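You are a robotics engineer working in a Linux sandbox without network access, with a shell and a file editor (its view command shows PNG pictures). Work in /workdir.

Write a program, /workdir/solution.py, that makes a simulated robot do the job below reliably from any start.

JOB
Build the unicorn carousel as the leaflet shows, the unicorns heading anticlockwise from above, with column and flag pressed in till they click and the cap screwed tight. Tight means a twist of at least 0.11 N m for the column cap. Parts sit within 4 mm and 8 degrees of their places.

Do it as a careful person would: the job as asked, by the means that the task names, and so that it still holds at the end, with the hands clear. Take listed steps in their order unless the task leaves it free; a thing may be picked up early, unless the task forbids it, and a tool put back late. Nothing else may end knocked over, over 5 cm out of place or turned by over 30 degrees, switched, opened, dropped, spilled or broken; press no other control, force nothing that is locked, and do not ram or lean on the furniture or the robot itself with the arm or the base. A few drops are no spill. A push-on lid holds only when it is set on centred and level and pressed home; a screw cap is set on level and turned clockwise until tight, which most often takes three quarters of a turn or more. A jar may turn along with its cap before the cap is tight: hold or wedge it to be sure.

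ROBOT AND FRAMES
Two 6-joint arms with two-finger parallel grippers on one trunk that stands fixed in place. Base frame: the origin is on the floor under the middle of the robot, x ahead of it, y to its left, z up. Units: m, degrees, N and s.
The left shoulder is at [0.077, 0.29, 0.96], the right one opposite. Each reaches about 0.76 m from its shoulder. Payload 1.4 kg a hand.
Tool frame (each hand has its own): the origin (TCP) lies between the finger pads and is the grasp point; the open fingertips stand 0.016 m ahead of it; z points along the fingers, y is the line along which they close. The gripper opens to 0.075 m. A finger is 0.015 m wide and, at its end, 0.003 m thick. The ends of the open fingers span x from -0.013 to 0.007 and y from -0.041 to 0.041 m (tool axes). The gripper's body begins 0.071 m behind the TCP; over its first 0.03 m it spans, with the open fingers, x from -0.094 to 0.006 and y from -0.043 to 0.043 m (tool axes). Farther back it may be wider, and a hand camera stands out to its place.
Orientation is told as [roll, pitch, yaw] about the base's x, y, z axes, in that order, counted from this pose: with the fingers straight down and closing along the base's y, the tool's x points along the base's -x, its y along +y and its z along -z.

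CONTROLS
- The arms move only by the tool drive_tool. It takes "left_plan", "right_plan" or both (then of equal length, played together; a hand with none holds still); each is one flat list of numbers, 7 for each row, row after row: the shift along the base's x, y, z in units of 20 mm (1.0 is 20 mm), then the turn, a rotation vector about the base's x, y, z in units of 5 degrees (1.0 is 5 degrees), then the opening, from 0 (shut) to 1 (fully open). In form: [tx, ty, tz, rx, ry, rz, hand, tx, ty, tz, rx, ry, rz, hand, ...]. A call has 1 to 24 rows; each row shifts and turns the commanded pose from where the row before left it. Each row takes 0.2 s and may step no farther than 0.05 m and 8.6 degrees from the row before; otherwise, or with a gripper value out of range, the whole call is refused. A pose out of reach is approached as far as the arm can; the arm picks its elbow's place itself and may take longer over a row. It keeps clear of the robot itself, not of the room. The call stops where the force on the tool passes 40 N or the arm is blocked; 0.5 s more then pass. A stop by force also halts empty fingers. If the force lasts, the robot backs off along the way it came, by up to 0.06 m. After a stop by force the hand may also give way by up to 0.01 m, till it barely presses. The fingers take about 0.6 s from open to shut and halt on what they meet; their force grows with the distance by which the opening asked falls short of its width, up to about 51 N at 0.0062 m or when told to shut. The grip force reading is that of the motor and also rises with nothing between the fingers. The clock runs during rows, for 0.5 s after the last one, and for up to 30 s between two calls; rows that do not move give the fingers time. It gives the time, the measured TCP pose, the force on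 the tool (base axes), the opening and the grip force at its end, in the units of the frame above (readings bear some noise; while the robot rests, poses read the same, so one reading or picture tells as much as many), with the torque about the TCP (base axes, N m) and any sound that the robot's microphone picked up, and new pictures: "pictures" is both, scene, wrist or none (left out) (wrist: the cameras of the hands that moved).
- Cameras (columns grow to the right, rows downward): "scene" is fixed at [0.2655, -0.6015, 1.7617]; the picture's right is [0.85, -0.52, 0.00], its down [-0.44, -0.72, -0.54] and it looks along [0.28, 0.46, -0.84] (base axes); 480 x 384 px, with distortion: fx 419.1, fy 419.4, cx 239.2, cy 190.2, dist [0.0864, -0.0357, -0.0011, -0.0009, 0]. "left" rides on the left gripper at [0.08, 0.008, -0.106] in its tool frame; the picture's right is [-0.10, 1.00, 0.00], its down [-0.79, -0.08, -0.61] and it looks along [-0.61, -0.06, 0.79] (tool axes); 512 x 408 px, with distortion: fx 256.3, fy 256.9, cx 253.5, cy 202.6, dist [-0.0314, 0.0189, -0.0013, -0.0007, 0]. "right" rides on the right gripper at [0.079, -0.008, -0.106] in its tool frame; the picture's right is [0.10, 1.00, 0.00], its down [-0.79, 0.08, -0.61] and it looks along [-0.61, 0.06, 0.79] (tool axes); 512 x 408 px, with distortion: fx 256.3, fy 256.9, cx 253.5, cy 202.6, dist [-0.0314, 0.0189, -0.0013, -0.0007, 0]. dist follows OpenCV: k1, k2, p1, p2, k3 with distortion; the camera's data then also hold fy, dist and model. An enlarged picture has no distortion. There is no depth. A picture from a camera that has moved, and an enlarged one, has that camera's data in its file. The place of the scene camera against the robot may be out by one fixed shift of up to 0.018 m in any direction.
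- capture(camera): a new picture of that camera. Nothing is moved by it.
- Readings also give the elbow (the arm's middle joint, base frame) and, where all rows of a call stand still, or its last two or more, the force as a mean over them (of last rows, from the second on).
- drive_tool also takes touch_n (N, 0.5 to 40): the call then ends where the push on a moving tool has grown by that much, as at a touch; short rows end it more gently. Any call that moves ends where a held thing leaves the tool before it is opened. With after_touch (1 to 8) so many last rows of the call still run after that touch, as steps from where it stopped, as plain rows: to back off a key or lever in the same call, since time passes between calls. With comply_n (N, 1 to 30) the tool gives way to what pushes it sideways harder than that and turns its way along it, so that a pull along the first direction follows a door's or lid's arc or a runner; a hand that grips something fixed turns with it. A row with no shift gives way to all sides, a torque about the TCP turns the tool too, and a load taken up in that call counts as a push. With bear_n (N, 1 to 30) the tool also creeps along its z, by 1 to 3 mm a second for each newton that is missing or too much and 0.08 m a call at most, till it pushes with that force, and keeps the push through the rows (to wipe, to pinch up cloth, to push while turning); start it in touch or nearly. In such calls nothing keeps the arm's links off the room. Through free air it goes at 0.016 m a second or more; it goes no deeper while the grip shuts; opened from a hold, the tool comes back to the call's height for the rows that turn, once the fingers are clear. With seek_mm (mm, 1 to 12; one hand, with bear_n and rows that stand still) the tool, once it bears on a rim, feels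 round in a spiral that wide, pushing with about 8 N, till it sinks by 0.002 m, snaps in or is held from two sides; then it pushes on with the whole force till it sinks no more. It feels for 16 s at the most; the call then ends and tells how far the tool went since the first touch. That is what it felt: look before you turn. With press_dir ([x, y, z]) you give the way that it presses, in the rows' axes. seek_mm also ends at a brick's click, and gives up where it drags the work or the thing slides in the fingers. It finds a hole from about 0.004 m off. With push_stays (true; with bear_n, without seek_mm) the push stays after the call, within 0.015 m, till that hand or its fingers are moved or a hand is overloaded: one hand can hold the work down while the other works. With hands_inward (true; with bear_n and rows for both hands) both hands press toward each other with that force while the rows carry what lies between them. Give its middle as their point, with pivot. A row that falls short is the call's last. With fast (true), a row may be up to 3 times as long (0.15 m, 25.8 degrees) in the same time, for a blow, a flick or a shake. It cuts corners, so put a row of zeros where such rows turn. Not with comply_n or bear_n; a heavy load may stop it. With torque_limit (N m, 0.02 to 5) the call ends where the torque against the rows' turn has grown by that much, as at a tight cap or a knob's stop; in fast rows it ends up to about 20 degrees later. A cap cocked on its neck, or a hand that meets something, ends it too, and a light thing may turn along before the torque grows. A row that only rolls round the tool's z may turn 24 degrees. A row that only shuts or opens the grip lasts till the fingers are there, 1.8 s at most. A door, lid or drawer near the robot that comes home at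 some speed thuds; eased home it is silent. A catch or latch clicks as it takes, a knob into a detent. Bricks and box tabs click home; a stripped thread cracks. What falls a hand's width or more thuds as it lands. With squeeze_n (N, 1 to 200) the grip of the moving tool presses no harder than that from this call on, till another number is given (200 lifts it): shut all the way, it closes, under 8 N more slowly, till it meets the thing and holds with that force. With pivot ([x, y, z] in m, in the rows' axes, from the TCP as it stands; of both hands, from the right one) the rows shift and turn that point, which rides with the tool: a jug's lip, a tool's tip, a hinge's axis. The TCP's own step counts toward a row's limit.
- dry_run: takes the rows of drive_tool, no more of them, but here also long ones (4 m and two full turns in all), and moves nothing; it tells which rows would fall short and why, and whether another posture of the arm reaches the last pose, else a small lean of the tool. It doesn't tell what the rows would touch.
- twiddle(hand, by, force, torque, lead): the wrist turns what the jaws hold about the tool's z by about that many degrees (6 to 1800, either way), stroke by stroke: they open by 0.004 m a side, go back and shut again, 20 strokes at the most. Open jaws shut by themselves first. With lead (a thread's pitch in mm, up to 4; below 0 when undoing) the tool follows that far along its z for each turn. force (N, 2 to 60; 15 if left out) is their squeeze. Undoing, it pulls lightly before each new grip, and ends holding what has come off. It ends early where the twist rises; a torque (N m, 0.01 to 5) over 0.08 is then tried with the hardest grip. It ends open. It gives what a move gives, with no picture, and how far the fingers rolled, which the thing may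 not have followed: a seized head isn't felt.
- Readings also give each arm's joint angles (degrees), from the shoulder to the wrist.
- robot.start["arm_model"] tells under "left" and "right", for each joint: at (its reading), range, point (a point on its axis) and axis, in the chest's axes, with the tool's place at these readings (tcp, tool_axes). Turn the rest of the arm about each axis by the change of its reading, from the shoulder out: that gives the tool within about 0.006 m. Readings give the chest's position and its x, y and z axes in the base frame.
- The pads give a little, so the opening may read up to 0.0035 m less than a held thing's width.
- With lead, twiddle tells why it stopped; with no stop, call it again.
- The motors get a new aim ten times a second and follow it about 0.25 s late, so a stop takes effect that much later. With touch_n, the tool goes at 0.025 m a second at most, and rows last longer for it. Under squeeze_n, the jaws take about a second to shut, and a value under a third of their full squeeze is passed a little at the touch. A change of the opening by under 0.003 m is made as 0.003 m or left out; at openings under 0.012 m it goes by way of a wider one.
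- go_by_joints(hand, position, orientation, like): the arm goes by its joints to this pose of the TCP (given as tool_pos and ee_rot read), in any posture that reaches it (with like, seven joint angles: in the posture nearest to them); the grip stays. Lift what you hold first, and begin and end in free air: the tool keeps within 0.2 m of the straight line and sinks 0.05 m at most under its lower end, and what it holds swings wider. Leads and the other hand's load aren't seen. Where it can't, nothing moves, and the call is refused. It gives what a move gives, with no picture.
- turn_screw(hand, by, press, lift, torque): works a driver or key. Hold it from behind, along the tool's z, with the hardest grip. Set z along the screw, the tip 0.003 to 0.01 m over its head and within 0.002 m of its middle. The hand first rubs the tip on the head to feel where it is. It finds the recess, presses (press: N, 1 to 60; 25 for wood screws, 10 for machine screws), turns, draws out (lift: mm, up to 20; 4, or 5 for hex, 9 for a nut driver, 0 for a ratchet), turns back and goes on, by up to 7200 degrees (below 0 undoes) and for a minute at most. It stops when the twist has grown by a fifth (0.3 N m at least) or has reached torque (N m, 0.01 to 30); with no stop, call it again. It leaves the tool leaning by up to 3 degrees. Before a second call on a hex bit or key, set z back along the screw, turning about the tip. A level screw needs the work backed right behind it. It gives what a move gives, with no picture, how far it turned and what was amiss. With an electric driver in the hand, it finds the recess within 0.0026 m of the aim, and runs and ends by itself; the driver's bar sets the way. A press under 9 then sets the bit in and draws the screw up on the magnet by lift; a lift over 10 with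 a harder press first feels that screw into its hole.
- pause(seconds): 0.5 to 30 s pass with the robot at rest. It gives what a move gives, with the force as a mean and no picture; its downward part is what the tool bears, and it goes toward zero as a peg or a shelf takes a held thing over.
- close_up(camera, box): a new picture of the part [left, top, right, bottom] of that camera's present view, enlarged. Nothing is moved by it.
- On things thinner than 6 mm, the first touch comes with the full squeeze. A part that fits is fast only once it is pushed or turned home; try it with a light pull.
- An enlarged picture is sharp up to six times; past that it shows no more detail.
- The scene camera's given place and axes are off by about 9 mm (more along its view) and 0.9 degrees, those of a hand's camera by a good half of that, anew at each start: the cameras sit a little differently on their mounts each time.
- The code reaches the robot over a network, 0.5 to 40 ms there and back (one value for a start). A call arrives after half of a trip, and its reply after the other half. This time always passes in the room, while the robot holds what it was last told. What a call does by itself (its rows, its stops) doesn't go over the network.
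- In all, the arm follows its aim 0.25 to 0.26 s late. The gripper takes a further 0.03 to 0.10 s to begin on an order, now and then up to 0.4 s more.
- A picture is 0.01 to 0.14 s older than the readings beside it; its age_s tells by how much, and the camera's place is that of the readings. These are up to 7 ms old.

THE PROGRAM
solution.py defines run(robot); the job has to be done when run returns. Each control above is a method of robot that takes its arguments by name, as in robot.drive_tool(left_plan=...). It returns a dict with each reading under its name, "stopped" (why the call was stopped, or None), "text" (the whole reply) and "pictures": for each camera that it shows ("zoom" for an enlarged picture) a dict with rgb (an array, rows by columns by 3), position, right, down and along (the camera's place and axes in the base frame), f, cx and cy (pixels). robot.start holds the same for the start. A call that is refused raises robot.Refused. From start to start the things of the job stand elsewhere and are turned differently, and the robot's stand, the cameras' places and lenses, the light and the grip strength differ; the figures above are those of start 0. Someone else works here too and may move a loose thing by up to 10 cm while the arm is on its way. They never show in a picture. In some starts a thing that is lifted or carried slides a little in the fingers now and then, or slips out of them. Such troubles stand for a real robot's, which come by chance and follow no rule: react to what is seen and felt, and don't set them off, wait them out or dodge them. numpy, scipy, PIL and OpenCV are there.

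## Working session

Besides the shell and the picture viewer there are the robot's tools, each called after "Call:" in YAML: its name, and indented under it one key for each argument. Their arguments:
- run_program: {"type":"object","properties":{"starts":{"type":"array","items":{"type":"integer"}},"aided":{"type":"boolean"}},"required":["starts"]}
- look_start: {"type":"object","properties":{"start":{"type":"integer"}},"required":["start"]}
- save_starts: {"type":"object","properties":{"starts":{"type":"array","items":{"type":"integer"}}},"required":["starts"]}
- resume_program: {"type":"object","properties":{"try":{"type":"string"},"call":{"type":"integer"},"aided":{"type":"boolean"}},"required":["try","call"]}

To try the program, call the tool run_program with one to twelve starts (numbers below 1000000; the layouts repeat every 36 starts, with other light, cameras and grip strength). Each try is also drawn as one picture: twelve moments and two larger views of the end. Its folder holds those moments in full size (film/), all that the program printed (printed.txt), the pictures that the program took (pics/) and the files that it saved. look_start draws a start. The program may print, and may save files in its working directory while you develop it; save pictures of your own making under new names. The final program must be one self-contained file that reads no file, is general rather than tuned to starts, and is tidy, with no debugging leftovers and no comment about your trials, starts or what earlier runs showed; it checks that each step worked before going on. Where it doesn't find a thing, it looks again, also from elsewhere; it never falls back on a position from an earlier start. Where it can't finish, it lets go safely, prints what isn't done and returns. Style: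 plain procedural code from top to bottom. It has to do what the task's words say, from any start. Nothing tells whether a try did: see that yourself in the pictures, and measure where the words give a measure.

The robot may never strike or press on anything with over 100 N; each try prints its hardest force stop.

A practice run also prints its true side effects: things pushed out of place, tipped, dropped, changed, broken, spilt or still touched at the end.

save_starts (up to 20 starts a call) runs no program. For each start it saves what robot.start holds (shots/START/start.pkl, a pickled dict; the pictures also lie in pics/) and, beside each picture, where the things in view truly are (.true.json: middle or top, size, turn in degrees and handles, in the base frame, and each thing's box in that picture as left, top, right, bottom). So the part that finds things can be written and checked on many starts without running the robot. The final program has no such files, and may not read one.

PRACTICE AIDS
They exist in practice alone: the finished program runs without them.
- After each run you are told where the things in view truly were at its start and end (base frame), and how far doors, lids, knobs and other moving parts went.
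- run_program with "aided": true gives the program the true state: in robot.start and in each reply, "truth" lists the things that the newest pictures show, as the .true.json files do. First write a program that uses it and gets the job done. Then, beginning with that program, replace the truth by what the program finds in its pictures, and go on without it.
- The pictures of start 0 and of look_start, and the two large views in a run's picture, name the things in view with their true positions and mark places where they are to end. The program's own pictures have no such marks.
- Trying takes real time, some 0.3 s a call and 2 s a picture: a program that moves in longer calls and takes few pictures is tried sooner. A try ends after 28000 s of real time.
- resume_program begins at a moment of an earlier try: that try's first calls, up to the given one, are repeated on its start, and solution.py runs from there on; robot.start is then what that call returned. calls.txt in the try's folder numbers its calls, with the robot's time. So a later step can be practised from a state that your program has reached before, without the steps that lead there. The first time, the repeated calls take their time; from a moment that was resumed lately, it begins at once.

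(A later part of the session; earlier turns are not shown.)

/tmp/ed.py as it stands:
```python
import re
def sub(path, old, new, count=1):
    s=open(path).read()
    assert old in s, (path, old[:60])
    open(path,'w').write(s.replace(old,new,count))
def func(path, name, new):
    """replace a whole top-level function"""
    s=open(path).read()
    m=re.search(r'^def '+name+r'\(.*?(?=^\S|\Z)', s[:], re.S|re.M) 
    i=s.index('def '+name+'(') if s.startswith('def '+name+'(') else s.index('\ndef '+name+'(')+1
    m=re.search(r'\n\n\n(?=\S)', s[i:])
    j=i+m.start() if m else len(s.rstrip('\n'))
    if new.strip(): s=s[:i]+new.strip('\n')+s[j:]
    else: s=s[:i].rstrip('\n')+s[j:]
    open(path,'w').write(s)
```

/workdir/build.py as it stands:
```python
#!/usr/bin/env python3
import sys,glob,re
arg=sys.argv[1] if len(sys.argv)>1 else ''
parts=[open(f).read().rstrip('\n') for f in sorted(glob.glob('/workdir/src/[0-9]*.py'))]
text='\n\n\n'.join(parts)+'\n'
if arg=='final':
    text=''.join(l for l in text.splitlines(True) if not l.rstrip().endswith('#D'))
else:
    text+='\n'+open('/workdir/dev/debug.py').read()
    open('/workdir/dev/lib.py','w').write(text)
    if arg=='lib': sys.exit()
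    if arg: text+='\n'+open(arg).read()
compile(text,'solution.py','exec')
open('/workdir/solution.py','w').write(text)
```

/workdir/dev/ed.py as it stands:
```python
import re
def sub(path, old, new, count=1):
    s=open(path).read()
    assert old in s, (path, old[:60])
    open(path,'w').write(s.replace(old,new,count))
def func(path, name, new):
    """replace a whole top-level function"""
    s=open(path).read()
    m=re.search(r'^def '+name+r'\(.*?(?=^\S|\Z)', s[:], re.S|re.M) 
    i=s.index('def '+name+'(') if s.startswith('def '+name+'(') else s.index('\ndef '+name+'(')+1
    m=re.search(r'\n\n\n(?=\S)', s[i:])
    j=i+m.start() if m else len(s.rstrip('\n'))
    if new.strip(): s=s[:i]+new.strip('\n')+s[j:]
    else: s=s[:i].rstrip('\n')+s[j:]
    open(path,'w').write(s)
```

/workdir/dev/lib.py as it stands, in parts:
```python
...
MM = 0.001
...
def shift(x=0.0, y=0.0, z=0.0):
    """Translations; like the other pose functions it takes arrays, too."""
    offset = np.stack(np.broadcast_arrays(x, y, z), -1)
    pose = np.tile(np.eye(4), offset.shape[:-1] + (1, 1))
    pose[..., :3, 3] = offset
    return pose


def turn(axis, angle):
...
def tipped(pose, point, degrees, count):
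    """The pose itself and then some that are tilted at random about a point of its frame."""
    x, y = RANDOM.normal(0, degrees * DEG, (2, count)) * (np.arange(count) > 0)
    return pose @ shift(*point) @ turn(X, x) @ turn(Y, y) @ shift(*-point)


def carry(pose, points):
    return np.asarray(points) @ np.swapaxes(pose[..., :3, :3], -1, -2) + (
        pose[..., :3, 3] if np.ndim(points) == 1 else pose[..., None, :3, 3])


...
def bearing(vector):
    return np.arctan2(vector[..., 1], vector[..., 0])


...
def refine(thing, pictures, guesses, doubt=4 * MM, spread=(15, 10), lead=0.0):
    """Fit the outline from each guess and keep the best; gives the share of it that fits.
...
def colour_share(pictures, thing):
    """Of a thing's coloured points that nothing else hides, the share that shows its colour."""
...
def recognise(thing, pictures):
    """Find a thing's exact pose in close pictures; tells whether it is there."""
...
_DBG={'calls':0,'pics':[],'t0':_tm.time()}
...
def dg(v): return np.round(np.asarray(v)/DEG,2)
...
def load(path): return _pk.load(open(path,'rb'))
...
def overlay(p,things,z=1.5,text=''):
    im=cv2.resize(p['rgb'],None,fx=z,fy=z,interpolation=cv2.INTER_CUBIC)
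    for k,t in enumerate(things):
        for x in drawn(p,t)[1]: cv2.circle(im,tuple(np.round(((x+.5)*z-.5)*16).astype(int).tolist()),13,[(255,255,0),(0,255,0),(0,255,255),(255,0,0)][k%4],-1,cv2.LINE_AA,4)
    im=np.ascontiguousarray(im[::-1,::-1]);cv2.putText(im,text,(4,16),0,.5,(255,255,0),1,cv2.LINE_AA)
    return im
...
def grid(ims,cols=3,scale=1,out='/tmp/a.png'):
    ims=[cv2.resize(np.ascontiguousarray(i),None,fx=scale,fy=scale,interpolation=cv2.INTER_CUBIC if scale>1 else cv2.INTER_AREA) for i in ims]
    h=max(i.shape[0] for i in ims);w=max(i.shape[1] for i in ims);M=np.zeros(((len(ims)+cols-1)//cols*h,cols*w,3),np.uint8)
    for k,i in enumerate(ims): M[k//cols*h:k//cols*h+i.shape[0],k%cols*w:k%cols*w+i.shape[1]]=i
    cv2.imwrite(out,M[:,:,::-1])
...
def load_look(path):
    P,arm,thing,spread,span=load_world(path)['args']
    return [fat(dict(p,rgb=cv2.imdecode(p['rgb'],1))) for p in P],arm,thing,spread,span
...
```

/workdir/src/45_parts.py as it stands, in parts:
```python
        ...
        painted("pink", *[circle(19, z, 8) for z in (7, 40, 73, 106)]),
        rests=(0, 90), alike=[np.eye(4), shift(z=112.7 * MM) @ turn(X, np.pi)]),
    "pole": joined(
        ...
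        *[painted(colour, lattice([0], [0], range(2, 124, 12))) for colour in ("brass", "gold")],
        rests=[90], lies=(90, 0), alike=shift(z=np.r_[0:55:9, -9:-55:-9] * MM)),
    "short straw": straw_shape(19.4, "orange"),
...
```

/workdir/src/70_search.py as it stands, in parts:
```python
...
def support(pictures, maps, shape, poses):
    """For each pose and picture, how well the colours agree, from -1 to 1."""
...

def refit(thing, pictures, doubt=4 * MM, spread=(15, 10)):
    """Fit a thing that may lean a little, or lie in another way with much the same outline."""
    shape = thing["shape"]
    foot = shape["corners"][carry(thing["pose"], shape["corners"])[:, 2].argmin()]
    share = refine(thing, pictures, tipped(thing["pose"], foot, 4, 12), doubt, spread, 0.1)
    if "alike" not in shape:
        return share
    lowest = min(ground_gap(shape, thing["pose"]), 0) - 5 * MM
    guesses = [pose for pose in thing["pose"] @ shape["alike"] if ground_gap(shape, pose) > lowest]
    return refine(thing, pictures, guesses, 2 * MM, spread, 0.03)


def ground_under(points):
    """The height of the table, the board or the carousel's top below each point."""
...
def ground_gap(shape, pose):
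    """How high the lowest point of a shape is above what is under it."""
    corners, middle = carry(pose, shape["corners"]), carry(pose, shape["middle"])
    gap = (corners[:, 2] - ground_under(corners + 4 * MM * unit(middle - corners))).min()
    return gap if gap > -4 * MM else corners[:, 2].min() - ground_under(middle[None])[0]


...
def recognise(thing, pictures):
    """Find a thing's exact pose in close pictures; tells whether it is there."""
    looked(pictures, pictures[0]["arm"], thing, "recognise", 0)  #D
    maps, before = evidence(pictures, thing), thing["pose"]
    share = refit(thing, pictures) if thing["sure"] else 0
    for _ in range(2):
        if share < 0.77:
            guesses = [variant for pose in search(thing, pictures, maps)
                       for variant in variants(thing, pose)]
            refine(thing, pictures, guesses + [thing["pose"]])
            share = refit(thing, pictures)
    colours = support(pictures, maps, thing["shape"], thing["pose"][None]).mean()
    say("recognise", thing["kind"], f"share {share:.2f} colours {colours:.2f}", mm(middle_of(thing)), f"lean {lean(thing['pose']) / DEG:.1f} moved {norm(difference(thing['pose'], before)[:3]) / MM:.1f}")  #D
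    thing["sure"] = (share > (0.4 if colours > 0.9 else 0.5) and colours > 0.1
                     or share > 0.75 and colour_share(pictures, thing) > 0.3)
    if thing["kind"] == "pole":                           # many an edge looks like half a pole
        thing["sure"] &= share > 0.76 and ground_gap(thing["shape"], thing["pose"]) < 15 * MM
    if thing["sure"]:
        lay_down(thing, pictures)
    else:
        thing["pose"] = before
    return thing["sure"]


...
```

View /workdir/runs/068_start18/film.png

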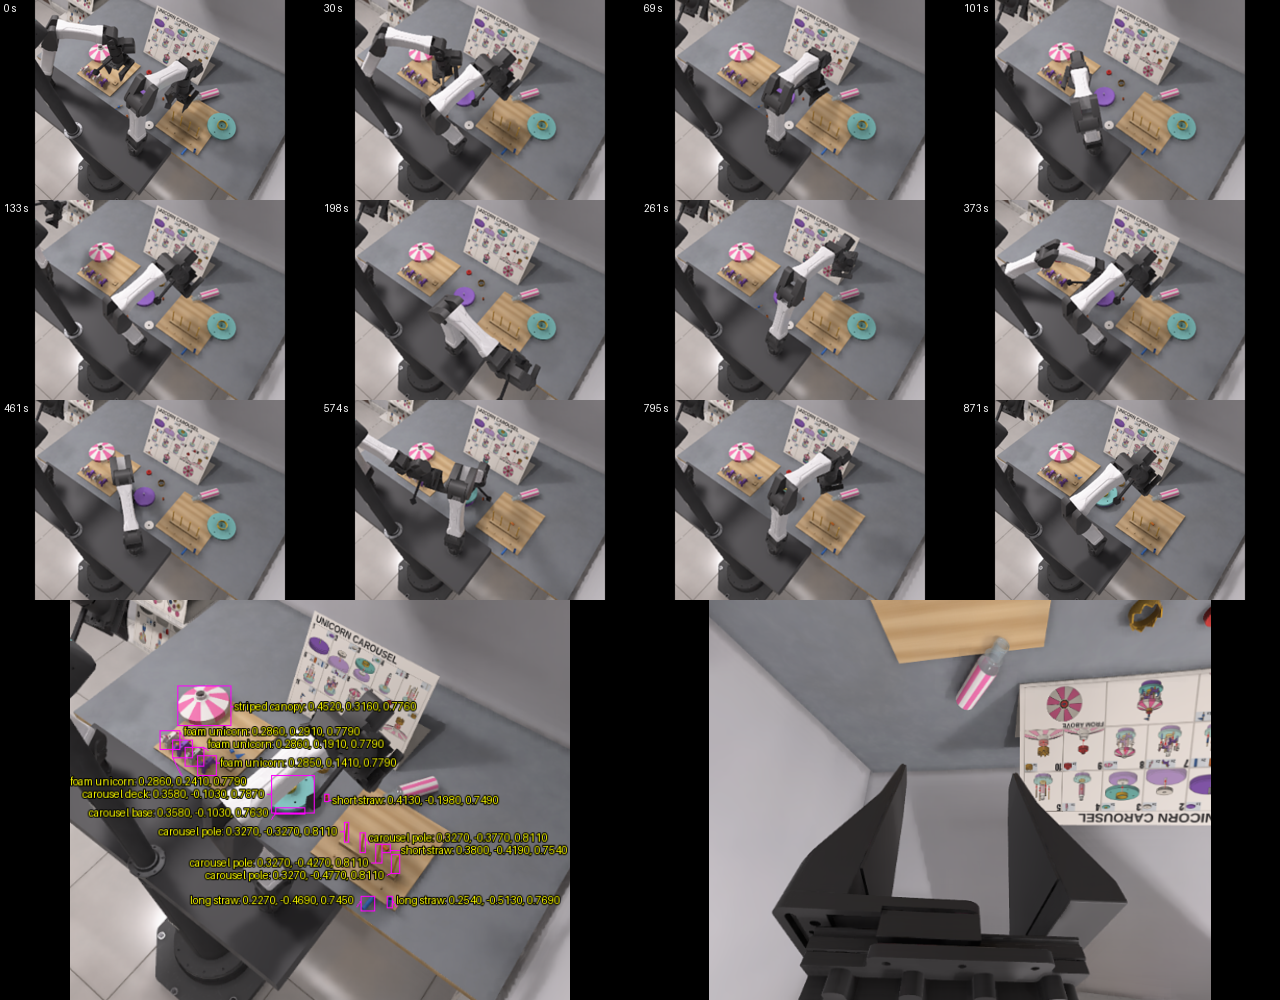

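```bash
cd /workdir && ./lg 068_start18 'axle|EVENT|gap' 170 255 300; grep -E "column" runs/068_start13/log.txt | grep -E "take|recog" | cut -c1-170;  grep -E "column" runs/068_start17/log.txt | grep -E "take|recog" | cut -c1-170; cat > dev/o21.py <<'EOF'
from lib import *
from lib import _DBG
import glob,time,sys
_DBG['draw']=0;_DBG['looks']=0
import lib
lib.say=lambda *a:None
ims=[]
for run in sys.argv[1:]:
  for f in sorted(glob.glob(f'/workdir/runs/{run}/looks/*.pkl')):
    A=load(f)['args']
    if A[2] is None or A[2]['kind']!='column' or A[3] not in ('grip','recognise'): continue
    P,arm,thing,spread,span=load_look(f)
    if spread=='recognise': recognise(thing,P)
    else: refine(thing,P,[thing['pose']],5*MM,(2.5,3))
    out=[];p0=thing['pose']
    for g in p0@thing['shape']['alike']:
        s=refine(thing,P,[g],2*MM,(2.5,3));out.append(f"{s:.2f} c{colour_share(P,thing):.2f} n{thing['points']} neck{dg(bearing(thing['pose'][:3,2])):.0f}")
        if spread=='grip' and len(ims)<6: ims.append(overlay(P[0],[thing],1.3,f[-22:]+out[-1]))
    print(f[-22:],spread,*out,sep=' | ')
grid(ims,2,1)
EOF
./py o21.py 068_start18 068_start13 068_start17 068_start12 068_start16
```

```text
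[255|583] look deck [0.95 0.93] [357 321] [ 0.   0.1 -0. ][ 0.01  0.   -0.02]
[255|583] engage [-0.42 -0.29 -3.86] aimed [-0.2 -0.3] landed [-0.4  0.2]
[256|586] lower 2 0.4 [0.7 0.2 0.4][0.11 0.18 0.02] [-0.1  -1.3   4.8  -0.15  0.05 -0.06]
[258|586] look deck [0.94 0.93] [357 317] [0.1 0.  0. ][ 0.02 -0.01 -0.04]
[258|586] seat 2 [ 0.72  0.34 -0.97]
[262|591] look deck [0.93 0.93] [391 417] [ 0.9 -0.7 -0.8][ 0.09  0.06 -0.07]
[262|591] ON share 0.92 colours 0.85 of 0.88 [ 0.9 -0.7 -0.8][ 0.09  0.06 -0.07]
[262|591] saved w02
[262|591] saved s04
[262|591] PUT column real 317
[262|591] plan column right 2.2
[267|606] take column right share 0.79 colours 0.27 [-95.3  62.4   5.6][ -99.36 -147.99  -18.  ]
[267|606] MISHAP the column has to be taken in another way
[281|644] recognise column share 0.86 colours 0.36 [ 558.1 -385.6  764.9] lean 88.2 moved 113.7
[281|644] plan column right 2.2
[284|650] take column right share 0.89 colours 0.31 [-93.3  62.9   4.1][ -99.09 -147.87  -24.72]
[284|650] MISHAP the column has to be taken in another way
[294|675] recognise column share 0.80 colours 0.47 [ 559.1 -385.1  764.7] lean 88.5 moved 113.2
[294|675] plan column right 2.2
[297|681] take column right share 0.88 colours 0.29 [-94.2  61.8   3.6][ -98.93 -147.55  -24.81]
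[297|681] MISHAP the column has to be taken in another way
[104|247] recognise column share 0.86 colours 0.20 [ 669.5 -211.6  761.6] lean 91.1 moved 5.1
[231|523] recognise column share 0.77 colours 0.42 [ 622.1 -199.2  762.6] lean 89.1 moved 15.9
[234|532] take column right share 0.79 colours 0.63 [ 0.5 -1.6  2.6][-2.06 -2.19 -0.93]
[248|562] recognise column share 0.89 colours 0.56 [ 547.5 -373.7  771.1] lean 90.8 moved 6.5
[251|569] take column right share 0.62 colours 0.60 [-16.3 112.   -1. ][-174.94  -27.03  -25.24]
[251|569] MISHAP the column has to be taken in another way
[263|594] recognise column share 0.85 colours 0.45 [ 548.7 -374.3  770.4] lean 90.9 moved 113.9
[268|609] take column right share 0.80 colours 0.48 [-17.5 112.8  -1.8][-173.53  -27.03  -36.44]
[268|609] MISHAP the column has to be taken in another way
[277|631] recognise column share 0.86 colours 0.36 [ 547.5 -373.6  770.7] lean 90.7 moved 113.4
[280|639] take column right share 0.82 colours 0.48 [-16.6 112.   -1.3][-167.4   -26.6   -60.08]
[280|639] MISHAP the column has to be taken in another way
[289|660] recognise column share 0.89 colours 0.40 [ 548.  -373.5  771.2] lean 90.7 moved 113.2
[292|667] take column right share 0.80 colours 0.48 [-17.1 112.   -1.4][-158.45  -25.38  -81.1 ]
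[292|667] MISHAP the column has to be taken in another way
[303|697] recognise column share 0.81 colours 0.36 [ 547.7 -374.3  771.3] lean 90.6 moved 114.1
[306|704] take column right share 0.78 colours 0.48 [ 1.   1.3 -1.3][0.7  0.07 0.23]
[119|292] recognise column share 0.72 colours 0.50 [ 528.6 -256.5  770.3] lean 90.9 moved 7.2
[299|610] take column right share 0.87 colours 0.47 [68.3 92.  -3. ][ 142.04 -108.64   19.42]
[299|610] MISHAP the column has to be taken in another way
[307|627] recognise column share 0.86 colours 0.49 [ 529.1 -256.2  769.8] lean 90.7 moved 114.1
[310|634] take column right share 0.88 colours 0.15 [ 0.3 -0.5 -0. ][-0.24  0.18 -0.16]
[325|674] recognise column share 0.84 colours 0.46 [463.9 213.2 770.5] lean 91.1 moved 3.2
[328|679] take column left share 0.79 colours 0.48 [-0.3 -0.  -1. ][ 0.37 -0.36 -0.  ]
start18/looks/0109.pkl | recognise | 0.87 c0.51 n[196 186] neck146 | 0.67 c0.51 n[200 180] neck-34
start18/looks/0267.pkl | grip | 0.67 c0.31 n[146] neck146 | 0.79 c0.31 n[99] neck-34
start18/looks/0281.pkl | recognise | 0.84 c0.54 n[181 161] neck146 | 0.67 c0.54 n[155 162] neck-34
start18/looks/0284.pkl | grip | 0.77 c0.32 n[156] neck146 | 0.89 c0.32 n[103] neck-34
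start18/looks/0294.pkl | recognise | 0.79 c0.50 n[194 223] neck146 | 0.63 c0.50 n[166 177] neck-34
start18/looks/0297.pkl | grip | 0.76 c0.30 n[153] neck146 | 0.88 c0.31 n[95] neck-34
start18/looks/0309.pkl | recognise | 0.87 c0.58 n[169 153] neck146 | 0.68 c0.58 n[154 159] neck-33
start18/looks/0312.pkl | grip | 0.65 c0.24 n[190] neck147 | 0.85 c0.24 n[100] neck-34
start18/looks/0320.pkl | recognise | 0.83 c0.59 n[195 157] neck146 | 0.66 c0.59 n[164 178] neck-34
start18/looks/0323.pkl | grip | 0.73 c0.22 n[192] neck146 | 0.83 c0.21 n[100] neck-33
start18/looks/0333.pkl | recognise | 0.83 c0.41 n[165 226] neck146 | 0.65 c0.38 n[171 186] neck-34
start18/looks/0336.pkl | grip | 0.73 c0.30 n[147] neck146 | 0.79 c0.30 n[102] neck-34
start18/looks/0346.pkl | recognise | 0.86 c0.56 n[180 166] neck146 | 0.68 c0.54 n[153 160] neck-34
start18/looks/0349.pkl | grip | 0.77 c0.31 n[157] neck146 | 0.87 c0.32 n[102] neck-34
start18/looks/0359.pkl | recognise | 0.81 c0.45 n[194 216] neck146 | 0.65 c0.45 n[161 176] neck-34
start18/looks/0362.pkl | grip | 0.77 c0.24 n[152] neck146 | 0.87 c0.24 n[98] neck-34
start18/looks/0370.pkl | recognise | 0.83 c0.43 n[183 159] neck146 | 0.66 c0.37 n[184 151] neck-34
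start18/looks/0373.pkl | grip | 0.79 c0.26 n[155] neck146 | 0.88 c0.25 n[105] neck-34
start13/looks/0104.pkl | recognise | 0.85 c0.37 n[179 199] neck93 | 0.73 c0.37 n[134 175] neck-87
start13/looks/0231.pkl | recognise | 0.72 c0.32 n[174 168] neck92 | 0.63 c0.31 n[159 128] neck-88
start13/looks/0234.pkl | grip | 0.80 c0.66 n[210] neck91 | 0.77 c0.62 n[171] neck-89
start13/looks/0248.pkl | recognise | 0.87 c0.40 n[165 161] neck99 | 0.61 c0.38 n[159 194] neck-81
start13/looks/0251.pkl | grip | 0.58 c0.58 n[219] neck99 | 0.63 c0.59 n[159] neck-81
start13/looks/0263.pkl | recognise | 0.83 c0.45 n[186 166] neck99 | 0.64 c0.46 n[193 184] neck-81
start13/looks/0268.pkl | grip | 0.75 c0.48 n[220] neck99 | 0.78 c0.48 n[167] neck-81
start13/looks/0277.pkl | recognise | 0.86 c0.46 n[142 146] neck99 | 0.65 c0.44 n[160 174] neck-81
start13/looks/0280.pkl | grip | 0.79 c0.48 n[214] neck99 | 0.81 c0.48 n[165] neck-81
start13/looks/0289.pkl | recognise | 0.89 c0.44 n[136 180] neck99 | 0.65 c0.45 n[159 209] neck-81
start13/looks/0292.pkl | grip | 0.79 c0.48 n[215] neck99 | 0.79 c0.48 n[159] neck-81
start13/looks/0303.pkl | recognise | 0.83 c0.39 n[169 139] neck99 | 0.62 c0.40 n[166 169] neck-81
start13/looks/0306.pkl | grip | 0.79 c0.48 n[214] neck99 | 0.79 c0.48 n[163] neck-81
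start17/looks/0119.pkl | recognise | 0.71 c0.50 n[191 182] neck52 | 0.63 c0.50 n[187 186] neck-128
start17/looks/0299.pkl | grip | 0.81 c0.48 n[145] neck53 | 0.86 c0.48 n[140] neck-127
start17/looks/0307.pkl | recognise | 0.83 c0.39 n[183 157] neck52 | 0.60 c0.39 n[198 198] neck-128
start17/looks/0310.pkl | grip | 0.87 c0.15 n[133] neck52 | 0.75 c0.15 n[211] neck-128
start17/looks/0325.pkl | recognise | 0.78 c0.51 n[164 166] neck39 | 0.63 c0.51 n[157 185] neck-141
start17/looks/0328.pkl | grip | 0.79 c0.48 n[205] neck39 | 0.80 c0.48 n[157] neck-141
start12/looks/0104.pkl | recognise | 0.74 c0.47 n[173 188] neck9 | 0.61 c0.48 n[199 148] neck-171
start12/looks/0250.pkl | grip | 0.82 c0.57 n[214] neck10 | 0.80 c0.56 n[162] neck-170
start16/looks/0108.pkl | recognise | 0.79 c0.48 n[162 147] neck148 | 0.61 c0.49 n[155 177] neck-32
start16/looks/0211.pkl | grip | 0.82 c0.47 n[149] neck148 | 0.85 c0.48 n[119] neck-32
```

View /tmp/a.png

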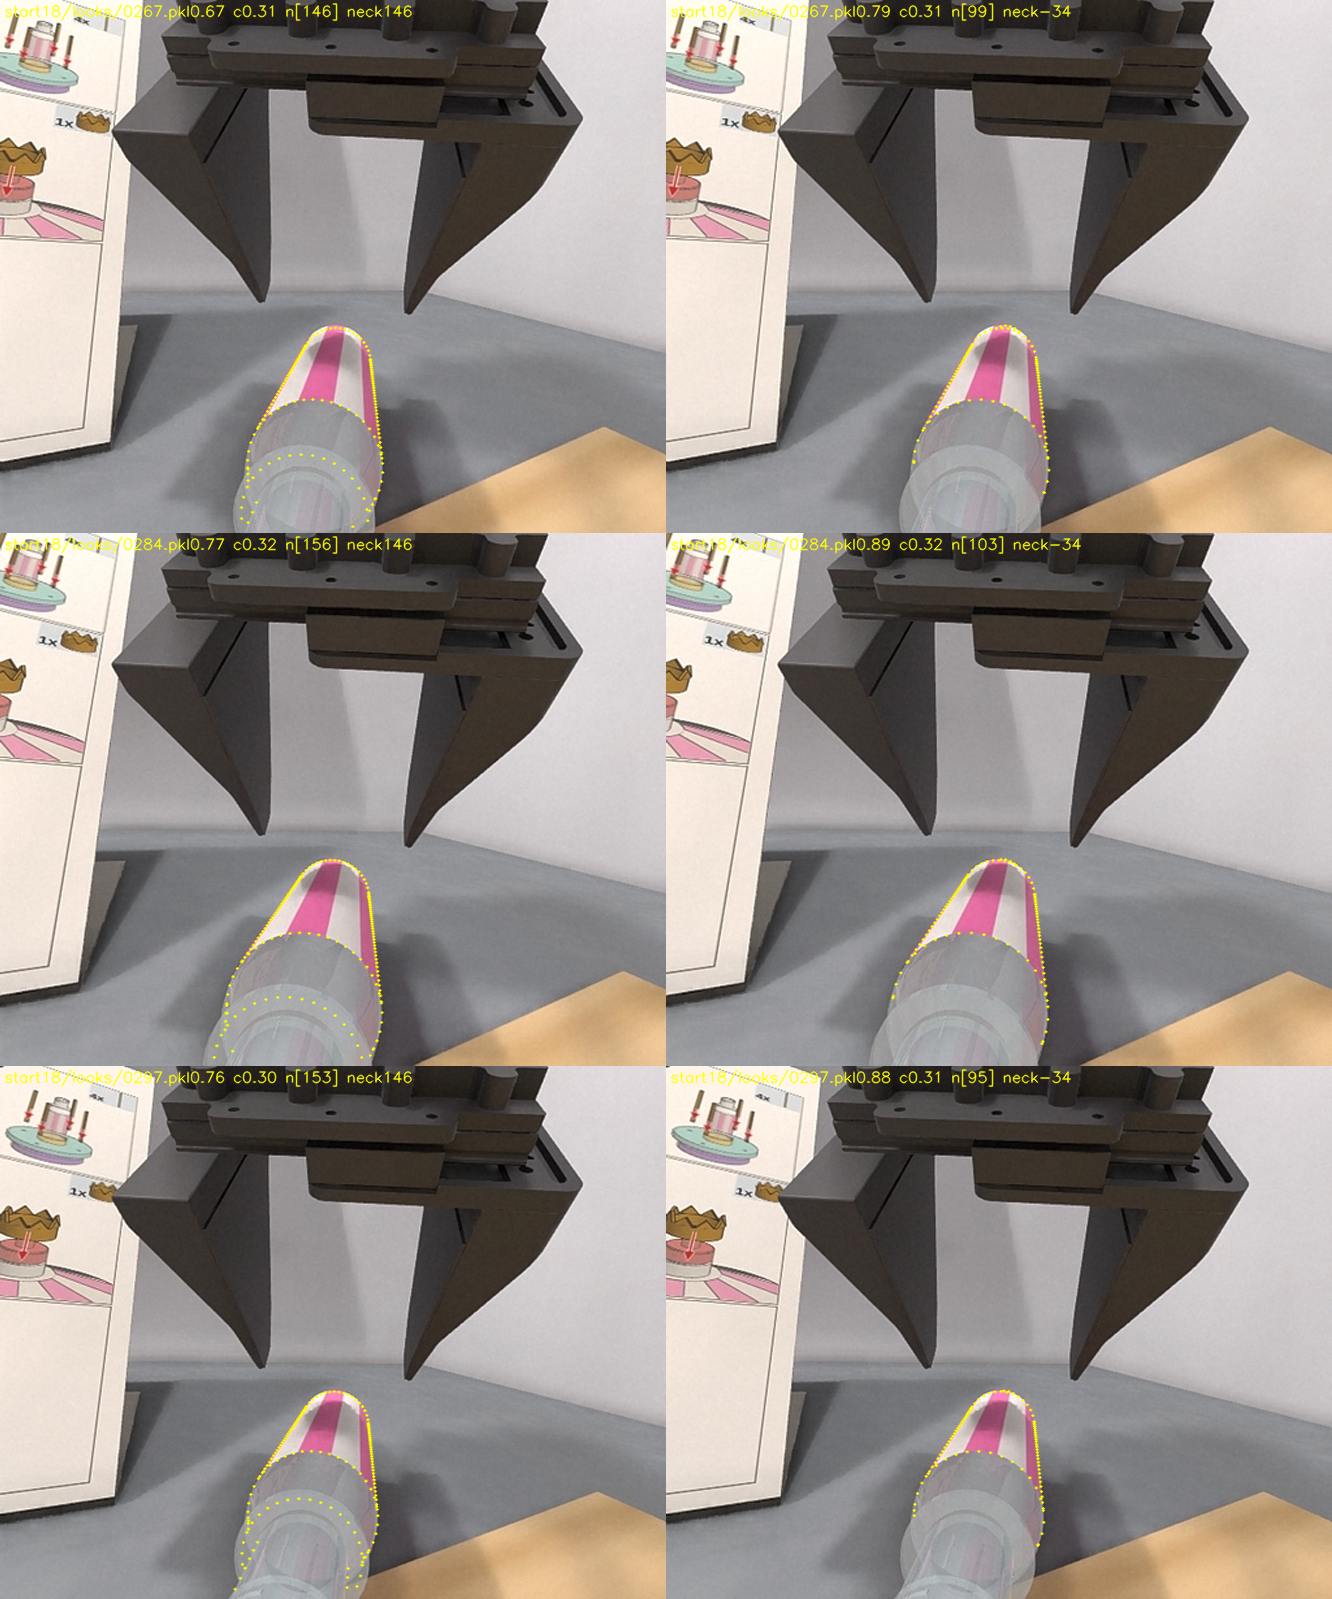

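```bash
cd /workdir && cat > /tmp/e4.py <<'EOF'
import sys; sys.path.insert(0,'dev')
from ed import *
sub('src/45_parts.py','''rests=(0, 90), alike=[np.eye(4), shift(z=112.7 * MM) @ turn(X, np.pi)]),''','''rests=(0, 90), yaws=(0, 180)),''')
sub('src/45_parts.py',''', alike=shift(z=np.r_[0:55:9, -9:-55:-9] * MM)),''','''),''')
func('src/70_search.py','refit','''
def refit(thing, pictures, doubt=4 * MM, spread=(15, 10)):
    """Fit a thing that may have come to lean a little; a pole is also tried along its length."""
    shape = thing["shape"]
    foot = shape["corners"][carry(thing["pose"], shape["corners"])[:, 2].argmin()]
    share = refine(thing, pictures, tipped(thing["pose"], foot, 4, 12), doubt, spread, 0.1)
    if thing["kind"] != "pole":
        return share
    lowest = min(ground_gap(shape, thing["pose"]), 0) - 5 * MM
    guesses = [pose for pose in thing["pose"] @ shift(z=np.r_[0:55:9, -9:-55:-9] * MM)
               if ground_gap(shape, pose) > lowest]
    return refine(thing, pictures, guesses, 2 * MM, spread, 0.03)
''')
sub('src/70_search.py','''    colours = support(pictures, maps, thing["shape"], thing["pose"][None]).mean()
''','''    if thing["kind"] == "column":                         # its clear neck may be at the other end
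        reverse = thing["pose"] @ shift(z=112.7 * MM) @ turn(X, np.pi)
        share = refine(thing, pictures, [thing["pose"], reverse], 2 * MM)
    colours = support(pictures, maps, thing["shape"], thing["pose"][None]).mean()
''')
EOF
python3 /tmp/e4.py; ./build.py lib; ./lg 068_start17 'axle|gap|poles |aim|settled|plunge|lower|look ' 170 425 640
```

```text
[426|840] seat 0.8 [ 0.05 -0.02 -0.12]
[430|844] ON share 0.91 colours 0.98 of 0.67 [0.2 0.3 0.4][-1.57 -2.02  2.21]
[430|844] saved w05
[430|844] choose pole 0.3 0.0
[430|844] PUT pole real 512
[430|844] plan pole right 0.2
[435|859] take pole right share 0.90 colours 0.95 [ 1.4 -0.9  2.2][ 2.71 -1.93  0.03]
[438|867]   width 5.0 19.1 [-0.6 -0.3 -0.6][-0.23  0.25 -0.05]
[441|879] watch seen 1.00 1.00 across 1.00 [  5.6 264.6 160.3]
[441|879] right [ 47.23  31.42 106.7   -3.06  38.33  32.17]
[443|879]   ends [ 0.5 -0.  -0.2][-0.01 -0.05 -0.  ]
[462|902] seat 0.8 [-0.15  0.09 -0.58]
[466|906] ON share 0.76 colours 0.90 of 0.76 [ 0.7  0.4 -0.1][ 1.54 -0.27 -0.01]
[466|906] saved w06
[466|906] choose pole 1.1 0.0
[466|906] PUT pole real 564
[466|906] shove right 4.7 [-37.2 -40.1 -23.3] [49.4 48.2 -9. ] [ 0.29  0.1  -0.95] [33. 48. 48. 48. 48.] [-35.22  23.19 120.86  26.59 -14.06 -52.69]
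[482|956] recognise pole share 0.89 colours 0.33 [ 391.6 -413.1  808.8] lean 5.7 moved 20.9
[482|956] shove right 3.9 [-10.6   4.3 -30. ] [ 64.2 -22.7  -9. ] [ 0.32 -0.35 -0.88] [27. 48. 48. 48.  0.] [ -7.82  20.75 131.63   6.5   17.48 -11.13]
[495|995] recognise pole share 0.92 colours 0.84 [ 393.5 -428.6  810.7] lean 4.3 moved 28.0
[495|995] shove right 4.3 [  0.4  19.5 -28.7] [ -1.3 -58.8  -9. ] [ 0.68  0.2  -0.71] [27. 48. 48. 48. 21.] [-28.01  16.78 145.33 -15.93 -29.42 -46.19]
[505|1027] recognise pole share 0.86 colours 0.87 [ 402.8 -433.7  809.4] lean 6.6 moved 34.6
[505|1027] shove right 2.9 [ -0.1  13.1 -40.1] [  5.9 -38.1  -9. ] [ 0.18 -0.37 -0.91] [18. 48. 48. 48. 48.] [ -4.88  32.11 118.46  17.74  20.53 -38.21]
[517|1061] recognise pole share 0.86 colours 0.82 [ 412.3 -465.7  809.1] lean 6.6 moved 10.9
[517|1061] shove right 0.6 [-41.2 -61.3 -55.8] [37.8 54.2  0. ] [ 0.57  0.26 -0.78] [ 0.  0.  0. 48. 48.] [-46.65  31.95 122.19  12.99 -35.56 -86.75]
[531|1103] recognise pole share 0.82 colours 0.86 [ 420.3 -448.6  810.3] lean 6.6 moved 29.5
[531|1103] MISHAP the pole cannot be taken
[541|1127] recognise pole share 0.81 colours 0.86 [ 419.5 -449.3  810.9] lean 7.7 moved 2.4
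[541|1127] choose pole 2.0 -17.0
[548|1148] stroke right -14.46 25.6 [0.1 0.3 0.5][ 0.17 -0.48  0.53]
[550|1152] plan pole right 0.5
[554|1162] take pole right share 0.82 colours 0.83 [1.9 1.5 2.4][-1.05  1.96 -0.1 ]
[558|1171]   width 4.9 19.9 [ 0.8 -0.3 -0.3][ 0.47 -0.43 -0.23]
[561|1181] watch seen 1.00 1.00 across 0.79 [-227.1  185.1  158.8]
[561|1181] right [ 14.55  48.07  83.52  20.1  -57.61 -55.74]
[563|1181] in hand 0.68 -> 0.83 [ 0.1  6.2 -1.1][ 3.46 -0.32 -0.  ]
[563|1181]   ends [ 0. -0. -0.][-0.02 -0.01 -0.  ]
[582|1205] seat 0.8 [-0.16  0.3   0.09]
[586|1210] ON share 0.92 colours 0.93 of 0.93 [0.2 0.1 1.2][ 1.07 -0.42  0.01]
[586|1210] saved w07
[586|1210] saved s06
[586|1210] choose long straw 0.6 0.0
[586|1210] PUT long straw real 757
[586|1210] plan long straw left 0.6
[591|1226] take long straw left share 0.89 colours 0.94 [ 1.9  1.2 -0. ][0.04 0.03 0.89]
[595|1235]   width 10.8 8.0 [-0.2  0.3 -0.3][ 0.33  0.37 -0.03]
[598|1246] watch seen 0.92 1.00 across 1.00 [-196.  -237.2  178.6]
[598|1246] left [-36.04  19.27 103.87   4.47  -1.65  -2.15]
[621|1274] thread [-0.16 -0.4   0.58]
[625|1278] ON share 0.83 colours 0.95 of 0.96 [-0.  -0.9  0.3][ 0.11  0.04 -0.66]
[625|1278] saved w08
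[625|1278] choose short straw 0.6 0.0
[625|1278] PUT short straw real 810
[625|1278] plan short straw right 0.6
[629|1291] take short straw right share 0.52 colours 0.00 [-2.  -4.8  1.4][-13.39   0.61  -0.11]
[629|1291] MISHAP the short straw is not where it was
[638|1310] recognise short straw share 0.87 colours 0.93 [ 352.5 -312.5  756.5] lean 0.2 moved 31.1
[638|1310] choose short straw 0.7 0.0
[638|1310] plan short straw right 0.6
```

```bash
cd /workdir && cat src/75_plans.py
```

```text
# ------------------------------------------------------------------------------ planning grasps

LIFT = 0.045


def is_round(kind):
    return kind != "flag" and "unicorn" not in kind


def grasps(kind, count):
    """Random poses of the hand in a part's frame, and a cost for how little of it the pads hold."""
    _, low, high, _, *sides = HOLDS[kind]
    around = RANDOM.choice(sides[0], count) if sides else RANDOM.uniform(0, 360, count)
    poses = (shift(z=RANDOM.uniform(low, high, count) * MM)
             @ hand_pose(around * DEG, RANDOM.uniform(-180, 180, count) * DEG)
             @ shift(RANDOM.uniform(-3, 8, count) * MM, 0, RANDOM.triangular(-13, -13, 6, count) * MM))
    axis = lattice([0], [0], np.linspace(low, high, 25)) * MM
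    x, _, z = np.moveaxis(carry(inv(poses), axis) / MM, -1, 0)
    held = ((x < 6) & (z < 15) & (z > -12) & (x > z - 19) & (x > -16)).mean(1) * (high - low)
    return poses, 3 * np.maximum(1 - held / min(high - low, 16), 0) ** 2 + 9 * (held < 4)


def upward(arm, tools, heights):
    """The postures for each tool pose, raised by each of the heights."""
    return solve_joints(arm["root"], shift(z=np.asarray(heights)) @ tools[:, None])


def awkwardness(joints):
    """A cost for joints near their ends and for a stretched elbow, which is hard to steer."""
    spare = leeway(joints)
    return np.where(spare > 0, np.exp(-abs(spare) / (6 * DEG))
                    + np.exp((48 * DEG - joints[..., 2]) / (14 * DEG)), np.inf)


def strain(arm, tools, rise):
    """A quick cost for tool poses that are reached from above: joint ranges, slope and table."""
    corners = [(7, 0, 16), (-4, 0, 16), (-92, 0, -60), (-44, 0, -190), (87, 0, -115)]
    heights = carry(tools, np.array(corners) * MM)[..., 2] - TABLE
    good = (heights > np.array([0, 0, 15, 35, 28]) * MM).all(1)
    costs = np.full(len(tools), np.inf)
    costs[good] = awkwardness(upward(arm, tools[good], (0, rise))).max(1) + 4 * tools[good, 2, 1] ** 2
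    return costs


def crowding(arm, joints, opening, obstacles):
    """A cost for coming near things; the fingertips may come very near to what things lie on."""
    spheres = arm_balls(arm, joints, opening)
    spheres[..., 2 * len(FINGER):, 3] += 3 * MM
    flat = [thing for thing in obstacles if thing["kind"].endswith("board")]
    others = [thing for thing in obstacles if not thing["kind"].endswith("board")]
    below, beside = gaps(spheres, flat), gaps(spheres, others, 0)
    cost = np.exp(-abs(below) / MM) + 2 * np.exp(-abs(beside) / (2.5 * MM))
    return np.where((below > 0) & (beside > 0) & (own_gap(arm, joints) > 0.01), cost, np.inf)


def cheapest(costs, count):
    order = np.argsort(costs)[:count]
    return order[np.isfinite(costs[order])]


def way_out(arm, tool, opening, obstacles):
    """The tool pose to which the open hand best draws back from a grasp, or None.

    There the jaws have nothing between them any more.
    """
    share = np.array([0, 0.35, 0.65, 1])[:, None]
    steps = unit(share * UP - (1 - share) * tool[:3, 2])[:, None] * np.arange(11)[:, None] * 0.008
    poses = shift(*np.moveaxis(steps, -1, 0)) @ tool
    joints = solve_joints(arm["root"], poses)
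    free, shut = [gaps(arm_balls(arm, np.nan_to_num(joints), width), obstacles) for width in (opening, 0)]
    good = np.cumprod((leeway(joints) > -2 * DEG) & (free > np.minimum(free[:, :1], 2 * MM) - MM), 1)
    clear = np.where(good, np.minimum(free, shut), -1)
    scores = np.minimum(clear, 0.016) - 0.0002 * abs(np.arange(11) - 5)
    scores += 0.5 * np.minimum(free[:, 1:4], 6 * MM).mean(1, keepdims=True)
    best = np.unravel_index(scores.argmax(), scores.shape)
    return poses[best] if clear[best] > 5 * MM else None


def poor_sight(kind, holds):
    """A cost for grasps with which the hand's camera hardly sees the part's mouth or its pole,
    or with which the fingertips would meet the pole first."""
    mount, part = WORLD["arms"][0]["mount"], {"shape": SHAPES[kind], "pose": np.eye(4)}
    cameras, mouth = holds @ mount, FITS[kind].mouth * MM * UP
    _, y, z = carry(inv(cameras), mouth).T
    costs = np.clip(np.arctan2(abs(y), z) / (10 * DEG) - 2.6, 0, 2)
    if kind in STRAWS + UNICORNS:
        points = mouth - np.arange(0.01, 0.1, 0.01)[:, None] * UP
        hand = moved_balls(inv(mount), hand_balls(HOLDS[kind][0] * MM)[:IN_VIEW])
        hidden = hidden_by_solids([part], points, cameras[:, :3, 3])
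        for column, local in zip(hidden.T, np.swapaxes(carry(inv(cameras), points), 0, 1)):
            column |= hidden_by_balls(hand, local, np.zeros(3))
            column |= (abs(local[:, :2]) > [0.95, 0.75] * local[:, 2:]).any(1)
        x, y, z, r = np.moveaxis(moved_balls(holds @ mount, hand), -1, 0)
        overhang = np.where(np.hypot(x, y) < 0.016, mouth[2] - z + r, 0).max(1)
        costs += 3 * hidden.mean(1) ** 3 + np.clip(overhang / MM, 0, 3)
    return costs


def fitting_grasps(kind, count=3000):
    """Grasps in which the hand meets the part only with its pads."""
    if "grasps" not in SHAPES[kind]:
        poses, costs = grasps(kind, 4 * count)
        keep = cheapest(costs + RANDOM.uniform(0, 1.5, len(costs)), 2 * count)
        free = gaps(moved_balls(poses[keep], hand_balls((HOLDS[kind][0] + 8) * MM)),
                    [{"shape": SHAPES[kind], "pose": np.eye(4)}], -1)
        good = free > 0.5 * MM
        poses, costs = poses[keep[good]], costs[keep[good]] + np.exp(-free[good] / MM)
        SHAPES[kind]["grasps"] = poses, costs + (poor_sight(kind, poses) if kind in FITS else 0)
    poses, costs = SHAPES[kind]["grasps"]
    if not is_round(kind):
        return poses, costs
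    chosen = RANDOM.integers(0, len(poses), 8 * count)
    return turn(Z, RANDOM.uniform(0, 360, len(chosen)) * DEG) @ poses[chosen], costs[chosen]


def ways_to_take(arm, thing):
    """Grasps by which this arm can lift a part: poses in its frame, openings and costs."""
    holds, costs = fitting_grasps(thing["kind"], 12000 if thing["kind"] == "flag" else 3000)
    if is_round(thing["kind"]) and abs(thing["pose"][2, 2]) < 0.5:
        level = bearing(thing["pose"][2, :3]) + RANDOM.choice([-90, 90], len(holds)) * DEG
        holds = turn(Z, RANDOM.normal(level, 4 * DEG) - bearing(holds[:, :3, 1])) @ holds
    tools, ground = thing["pose"] @ holds, carry(thing["pose"], thing["shape"]["corners"])[:, 2].min()
    tips = carry(tools, np.array([(7, 0, 16), (-7, 0, 16)]) * MM)[..., 2].min(1)
    tools = shift(z=np.clip(ground + 1.2 * MM - tips, 0, 1.8 * MM)) @ tools
    holds, costs = inv(thing["pose"]) @ tools, costs + strain(arm, tools, LIFT)
    keep = cheapest(costs + RANDOM.uniform(0, 2, len(costs)), 900)
    spare = RANDOM.choice([3 * MM, 5 * MM, 8 * MM, 8 * MM], len(keep))
    openings = np.minimum(HOLDS[thing["kind"]][0] * MM + 2 * spare, JAW)
    costs = costs[keep] + 1.5 * np.exp(-spare / (3 * MM))
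    joints = upward(arm, tools[keep], (0, 0.02, LIFT))
    for level in range(3):
        good = np.isfinite(costs)
        costs[good] += crowding(arm, joints[good, level], openings[good], all_but(thing)) / (1 + level)
    best = cheapest(costs, 500)
    return holds[keep[best]], openings[best], costs[best]


def ways_to_put(arm, kind, holds, costs, goal, obstacles, count=20):
    """Of these grasps and the goal's poses, the pairs that let a part be set down from above.

    Gives the grasp's and the pose's number and the cost; best first.
    """
    if not len(holds) or not len(goal["poses"]):
        return []
    pairs = np.unique(RANDOM.integers(0, [len(holds), len(goal["poses"])], (20000, 2)), axis=0)
    tools = goal["poses"][pairs[:, 1]] @ holds[pairs[:, 0]]
    costs = costs[pairs[:, 0]] + goal["costs"][pairs[:, 1]] + 2 * strain(arm, tools, goal["rise"])
    keep = cheapest(costs + RANDOM.uniform(0, 1, len(costs)), 600)
    joints = upward(arm, tools[keep], np.linspace(0, goal["rise"], int(goal["rise"] / 0.015) + 2))
    opening, costs = (HOLDS[kind][0] + 6) * MM, costs[keep]
    if goal.get("push"):
        give = give_for(arm, joints[:, 0], np.zeros(3), -goal["push"] * UP)
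        costs = costs + norm(give, axis=1) / (10 * DEG) + awkwardness(joints[:, 0] + 0.7 * give)
    crowds = crowding(arm, joints[:, 0], opening, obstacles)
    good = cheapest(costs + crowds, 120)
    costs = costs[good] + np.max([crowds[good]] + [
        crowding(arm, joints[good, level], opening, obstacles)
        for level in range(1, joints.shape[1])], axis=0)
    return [(*pairs[keep[good[i]]], costs[i]) for i in cheapest(costs, count)]


def goal_for(job):
    """The poses in which a part may be let go, and from how high it comes."""
    way = FITS[job["kind"]]
    yaws = np.zeros(1) if "unicorn" in job["kind"] else np.arange(0, 360, 3.0)
    place = (job["carrier"]["pose"] @ inv(job["carrier"]["lean"]) @ job["seat"]
             @ shift(z=(way.released - way.seated) * MM))
    return {"poses": place @ turn(Z, yaws * DEG), "costs": 0 * yaws, "push": 20 * (job["kind"] in CLICKING),
            "rise": (way.clear - way.released + 14) * MM}


def plan_transfer(thing, goal):
    """The best way to take a part and to set it down at the goal, or None."""
    plans, poses = [], [thing["pose"]]
    if thing["kind"] in REVERSIBLE and lean(thing["pose"]) > 45 * DEG:
        poses.append(thing["pose"] @ shift(z=thing["shape"]["height"]) @ turn(X, np.pi))
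    for arm, thing["pose"] in itertools.product(WORLD["arms"], poses):
        holds, openings, costs = ways_to_take(arm, thing)
        for i, j, cost in ways_to_put(arm, thing["kind"], holds, costs, goal, all_but(thing)):
            if way_out(arm, thing["pose"] @ holds[i], openings[i], WORLD["things"]) is not None:
                plans.append({"arm": arm, "source": thing["pose"], "hold": holds[i], "cost": cost,
                              "opening": openings[i], "target": goal["poses"][j]})
                break
    plan = min(plans, key=lambda plan: plan["cost"], default=None)
    thing["pose"] = plan["source"] if plan else poses[0]
    if plan: say("plan", thing["kind"], plan["arm"]["side"], f"{plan['cost']:.1f}")  #D
    return plan


def free_places(thing, count=1500):
    """Random poses in which a part would rest between or on the boards, clear of everything."""
    shape = thing["shape"]
    boards = np.array([board["pose"][:2, 3] for board in things_of("pole board", "unicorn board")])
    low, high = np.array([boards[:, 0].mean() - 0.14, boards[:, 1].min() - 0.1]), boards.max(0) + 0.1
    rests = [rest for rest in shape["rests"] if rest < 100]
    spin = RANDOM.uniform(0, 360, count) * is_round(thing["kind"])
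    poses = (shift(*RANDOM.uniform(low, high, (count, 2)).T) @ turn(Z, RANDOM.uniform(0, 7, count))
             @ turn(X, RANDOM.choice(rests, count) * DEG) @ turn(Z, spin * DEG)
             @ shift(*-shape["middle"]))
    corners = carry(poses, shape["corners"])
    ground = ground_under(corners + 0.012 * unit(corners - corners.mean(1, keepdims=True)))
    poses[:, 2, 3] += ground.max(1) - corners[..., 2].min(1) + MM
    good = (np.ptp(ground, axis=1) == 0) & (corners[..., 0].min(1) > low[0] - 0.02)
    raised = moved_balls(shift(z=0.012) @ poses, shape["balls"])
    flat = [one for one in all_but(thing) if one["kind"].endswith("board")]
    good &= gaps(raised, flat) > 0.008
    return poses[good & (gaps(raised, all_but(thing, *flat), 0) > 0.025)]


def anywhere(places):
    return {"poses": places, "costs": np.zeros(len(places)), "rise": LIFT}


def stopover(thing, goal):
    """As a goal, the places on the table from which a part could best be taken to its goal."""
    places = free_places(thing)
    totals = np.full(len(places), 6.0)
    holds, costs = fitting_grasps(thing["kind"])
    for arm in WORLD["arms"]:
        for i, _, cost in ways_to_put(arm, thing["kind"], holds, costs, goal, all_but(thing), 120):
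            totals = np.minimum(totals, cost + strain(arm, places @ holds[i], LIFT))
    return {"poses": places, "costs": totals, "rise": LIFT}


def pushes(thing, count=6000):
    """Random ways of the fingertips that take a part to a freer or nearer place, and their costs."""
    shape, turns = thing["shape"], turn(Z, RANDOM.uniform(0, 7, count))
    back, aside = RANDOM.uniform(0, shape["radius"] + 0.02, count), RANDOM.normal(0, 0.2, count)
    starts = middle_of(thing) + (turns @ shift(-back, aside * shape["radius"]))[:, :3, 3]
    ways, lengths = turns[:, :3, 0], RANDOM.uniform(0.025, 0.07, (count, 1))
    tips = np.linspace(starts, starts + ways * lengths, 5, axis=1)
    tips[..., 2] = ground_under(tips).max(1, keepdims=True) + MM
    idle = gaps(np.insert(starts, 3, 0, axis=1)[:, None], [thing], 0).clip(0)[:, None]
    ends = shift(*(ways * (lengths - idle)).T) @ thing["pose"]
    corners, spheres = carry(ends, shape["corners"]), moved_balls(shift(z=2 * MM) @ ends, shape["balls"])
    middles = corners.mean(1, keepdims=True)
    ground = ground_under(corners + 0.015 * unit(corners - middles))
    reach = norm(middles[..., :2] - [arm["root"][:2, 3] for arm in WORLD["arms"]], axis=-1).min(1)
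    loose = [one for one in all_but(thing) if not one["kind"].endswith("board")]
    costs = (3 * (np.ptp(ground, axis=1) > 0) + 5 * np.exp(-gaps(spheres, loose, 0) / 0.015)
             + 8 * abs(reach - 0.4) + 80 * np.maximum(reach - 0.6, 0) + 3 * abs(aside))
    costs[(gaps(spheres, all_but(thing), 0) < -MM) | (lengths - idle < 0.015)[:, 0]] = np.inf
    return tips, costs


def plan_shove(thing, count=20000):
    """An arm and the tool poses between which its shut fingers push or rake a part.

    Where they cannot get down behind it, they lean on it; how far they then sink is given, too.
    """
    tips, worth = pushes(thing)
    good, best = cheapest(worth + RANDOM.uniform(0, 3, len(worth)), 200), (np.inf, None)
    rises, fingers = np.arange(0, 48, 3) * MM, hand_balls(0.0)[:2 * len(FINGER)]
    for arm in WORLD["arms"] if len(good) else ():
        heading, tilt, roll = RANDOM.uniform((-60, 0, -112), (60, 68, 112), (count, 3)).T * DEG
        hands = (hand_pose(bearing(middle_of(thing) - arm["root"][:3, 3]) + heading, tilt)
                 @ turn(Z, roll) @ shift(-2 * MM, 0, -14 * MM))
        hands[:, 2, 3] -= (carry(hands, fingers[:, :3])[..., 2] - fingers[:, 3]).min(1)
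        chosen = RANDOM.choice(good, count)
        tools = shift(*np.moveaxis(tips[chosen], -1, 0)) @ hands[:, None]
        costs = worth[chosen] + 0.5 * strain(arm, shift(z=6 * MM) @ tools[:, 0], LIFT)
        keep = cheapest(costs + RANDOM.uniform(0, 4, count), 400)
        if not len(keep):
            continue
        over = sum(3 * MM * (gaps(moved_balls(shift(z=rise) @ tools[keep], fingers), [thing], 0) < MM)
                   for rise in rises)
        sink = np.minimum(over[:, 0], 9 * MM)
        tools = shift(z=over[:, :1] - sink[:, None] * [0, 1, 1, 1, 1]) @ tools[keep]
        joints = solve_joints(arm["root"], tools)
        costs = (worth[chosen[keep]] + awkwardness(joints).max(1) + 100 * over[:, 0]
                 + 5 * np.exp((over[:, 0] - over.max(1)) / (5 * MM)))
        costs[over.max(1) == 0] = np.inf
        for k in range(5):
            keep = np.isfinite(costs)
            costs[keep] += 0.4 * crowding(arm, joints[keep, k], 0.0, all_but(*[thing][:k]))
        for i in cheapest(costs, 10):
            if costs[i] < best[0] and all(way_out(arm, tool, 0.0, all_but(thing)) is not None
                                          for tool in tools[i, ::4]):
                best = (costs[i], arm, tools[i, 0], tools[i, 4], sink[i])
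                _DBG["shove"] = (mm(over[i]), dg(joints[i, 0]))  #D
    if best[1] is None:
        raise Trouble(f"the {thing['kind']} cannot be taken or pushed")
    say("shove", best[1]["side"], f"{best[0]:.1f}", mm(carry(best[2], 14 * MM * UP) - middle_of(thing)), mm(best[3] - best[2])[:3, 3], best[2][:3, 2], *_DBG["shove"])  #D
    return best[1:]
```

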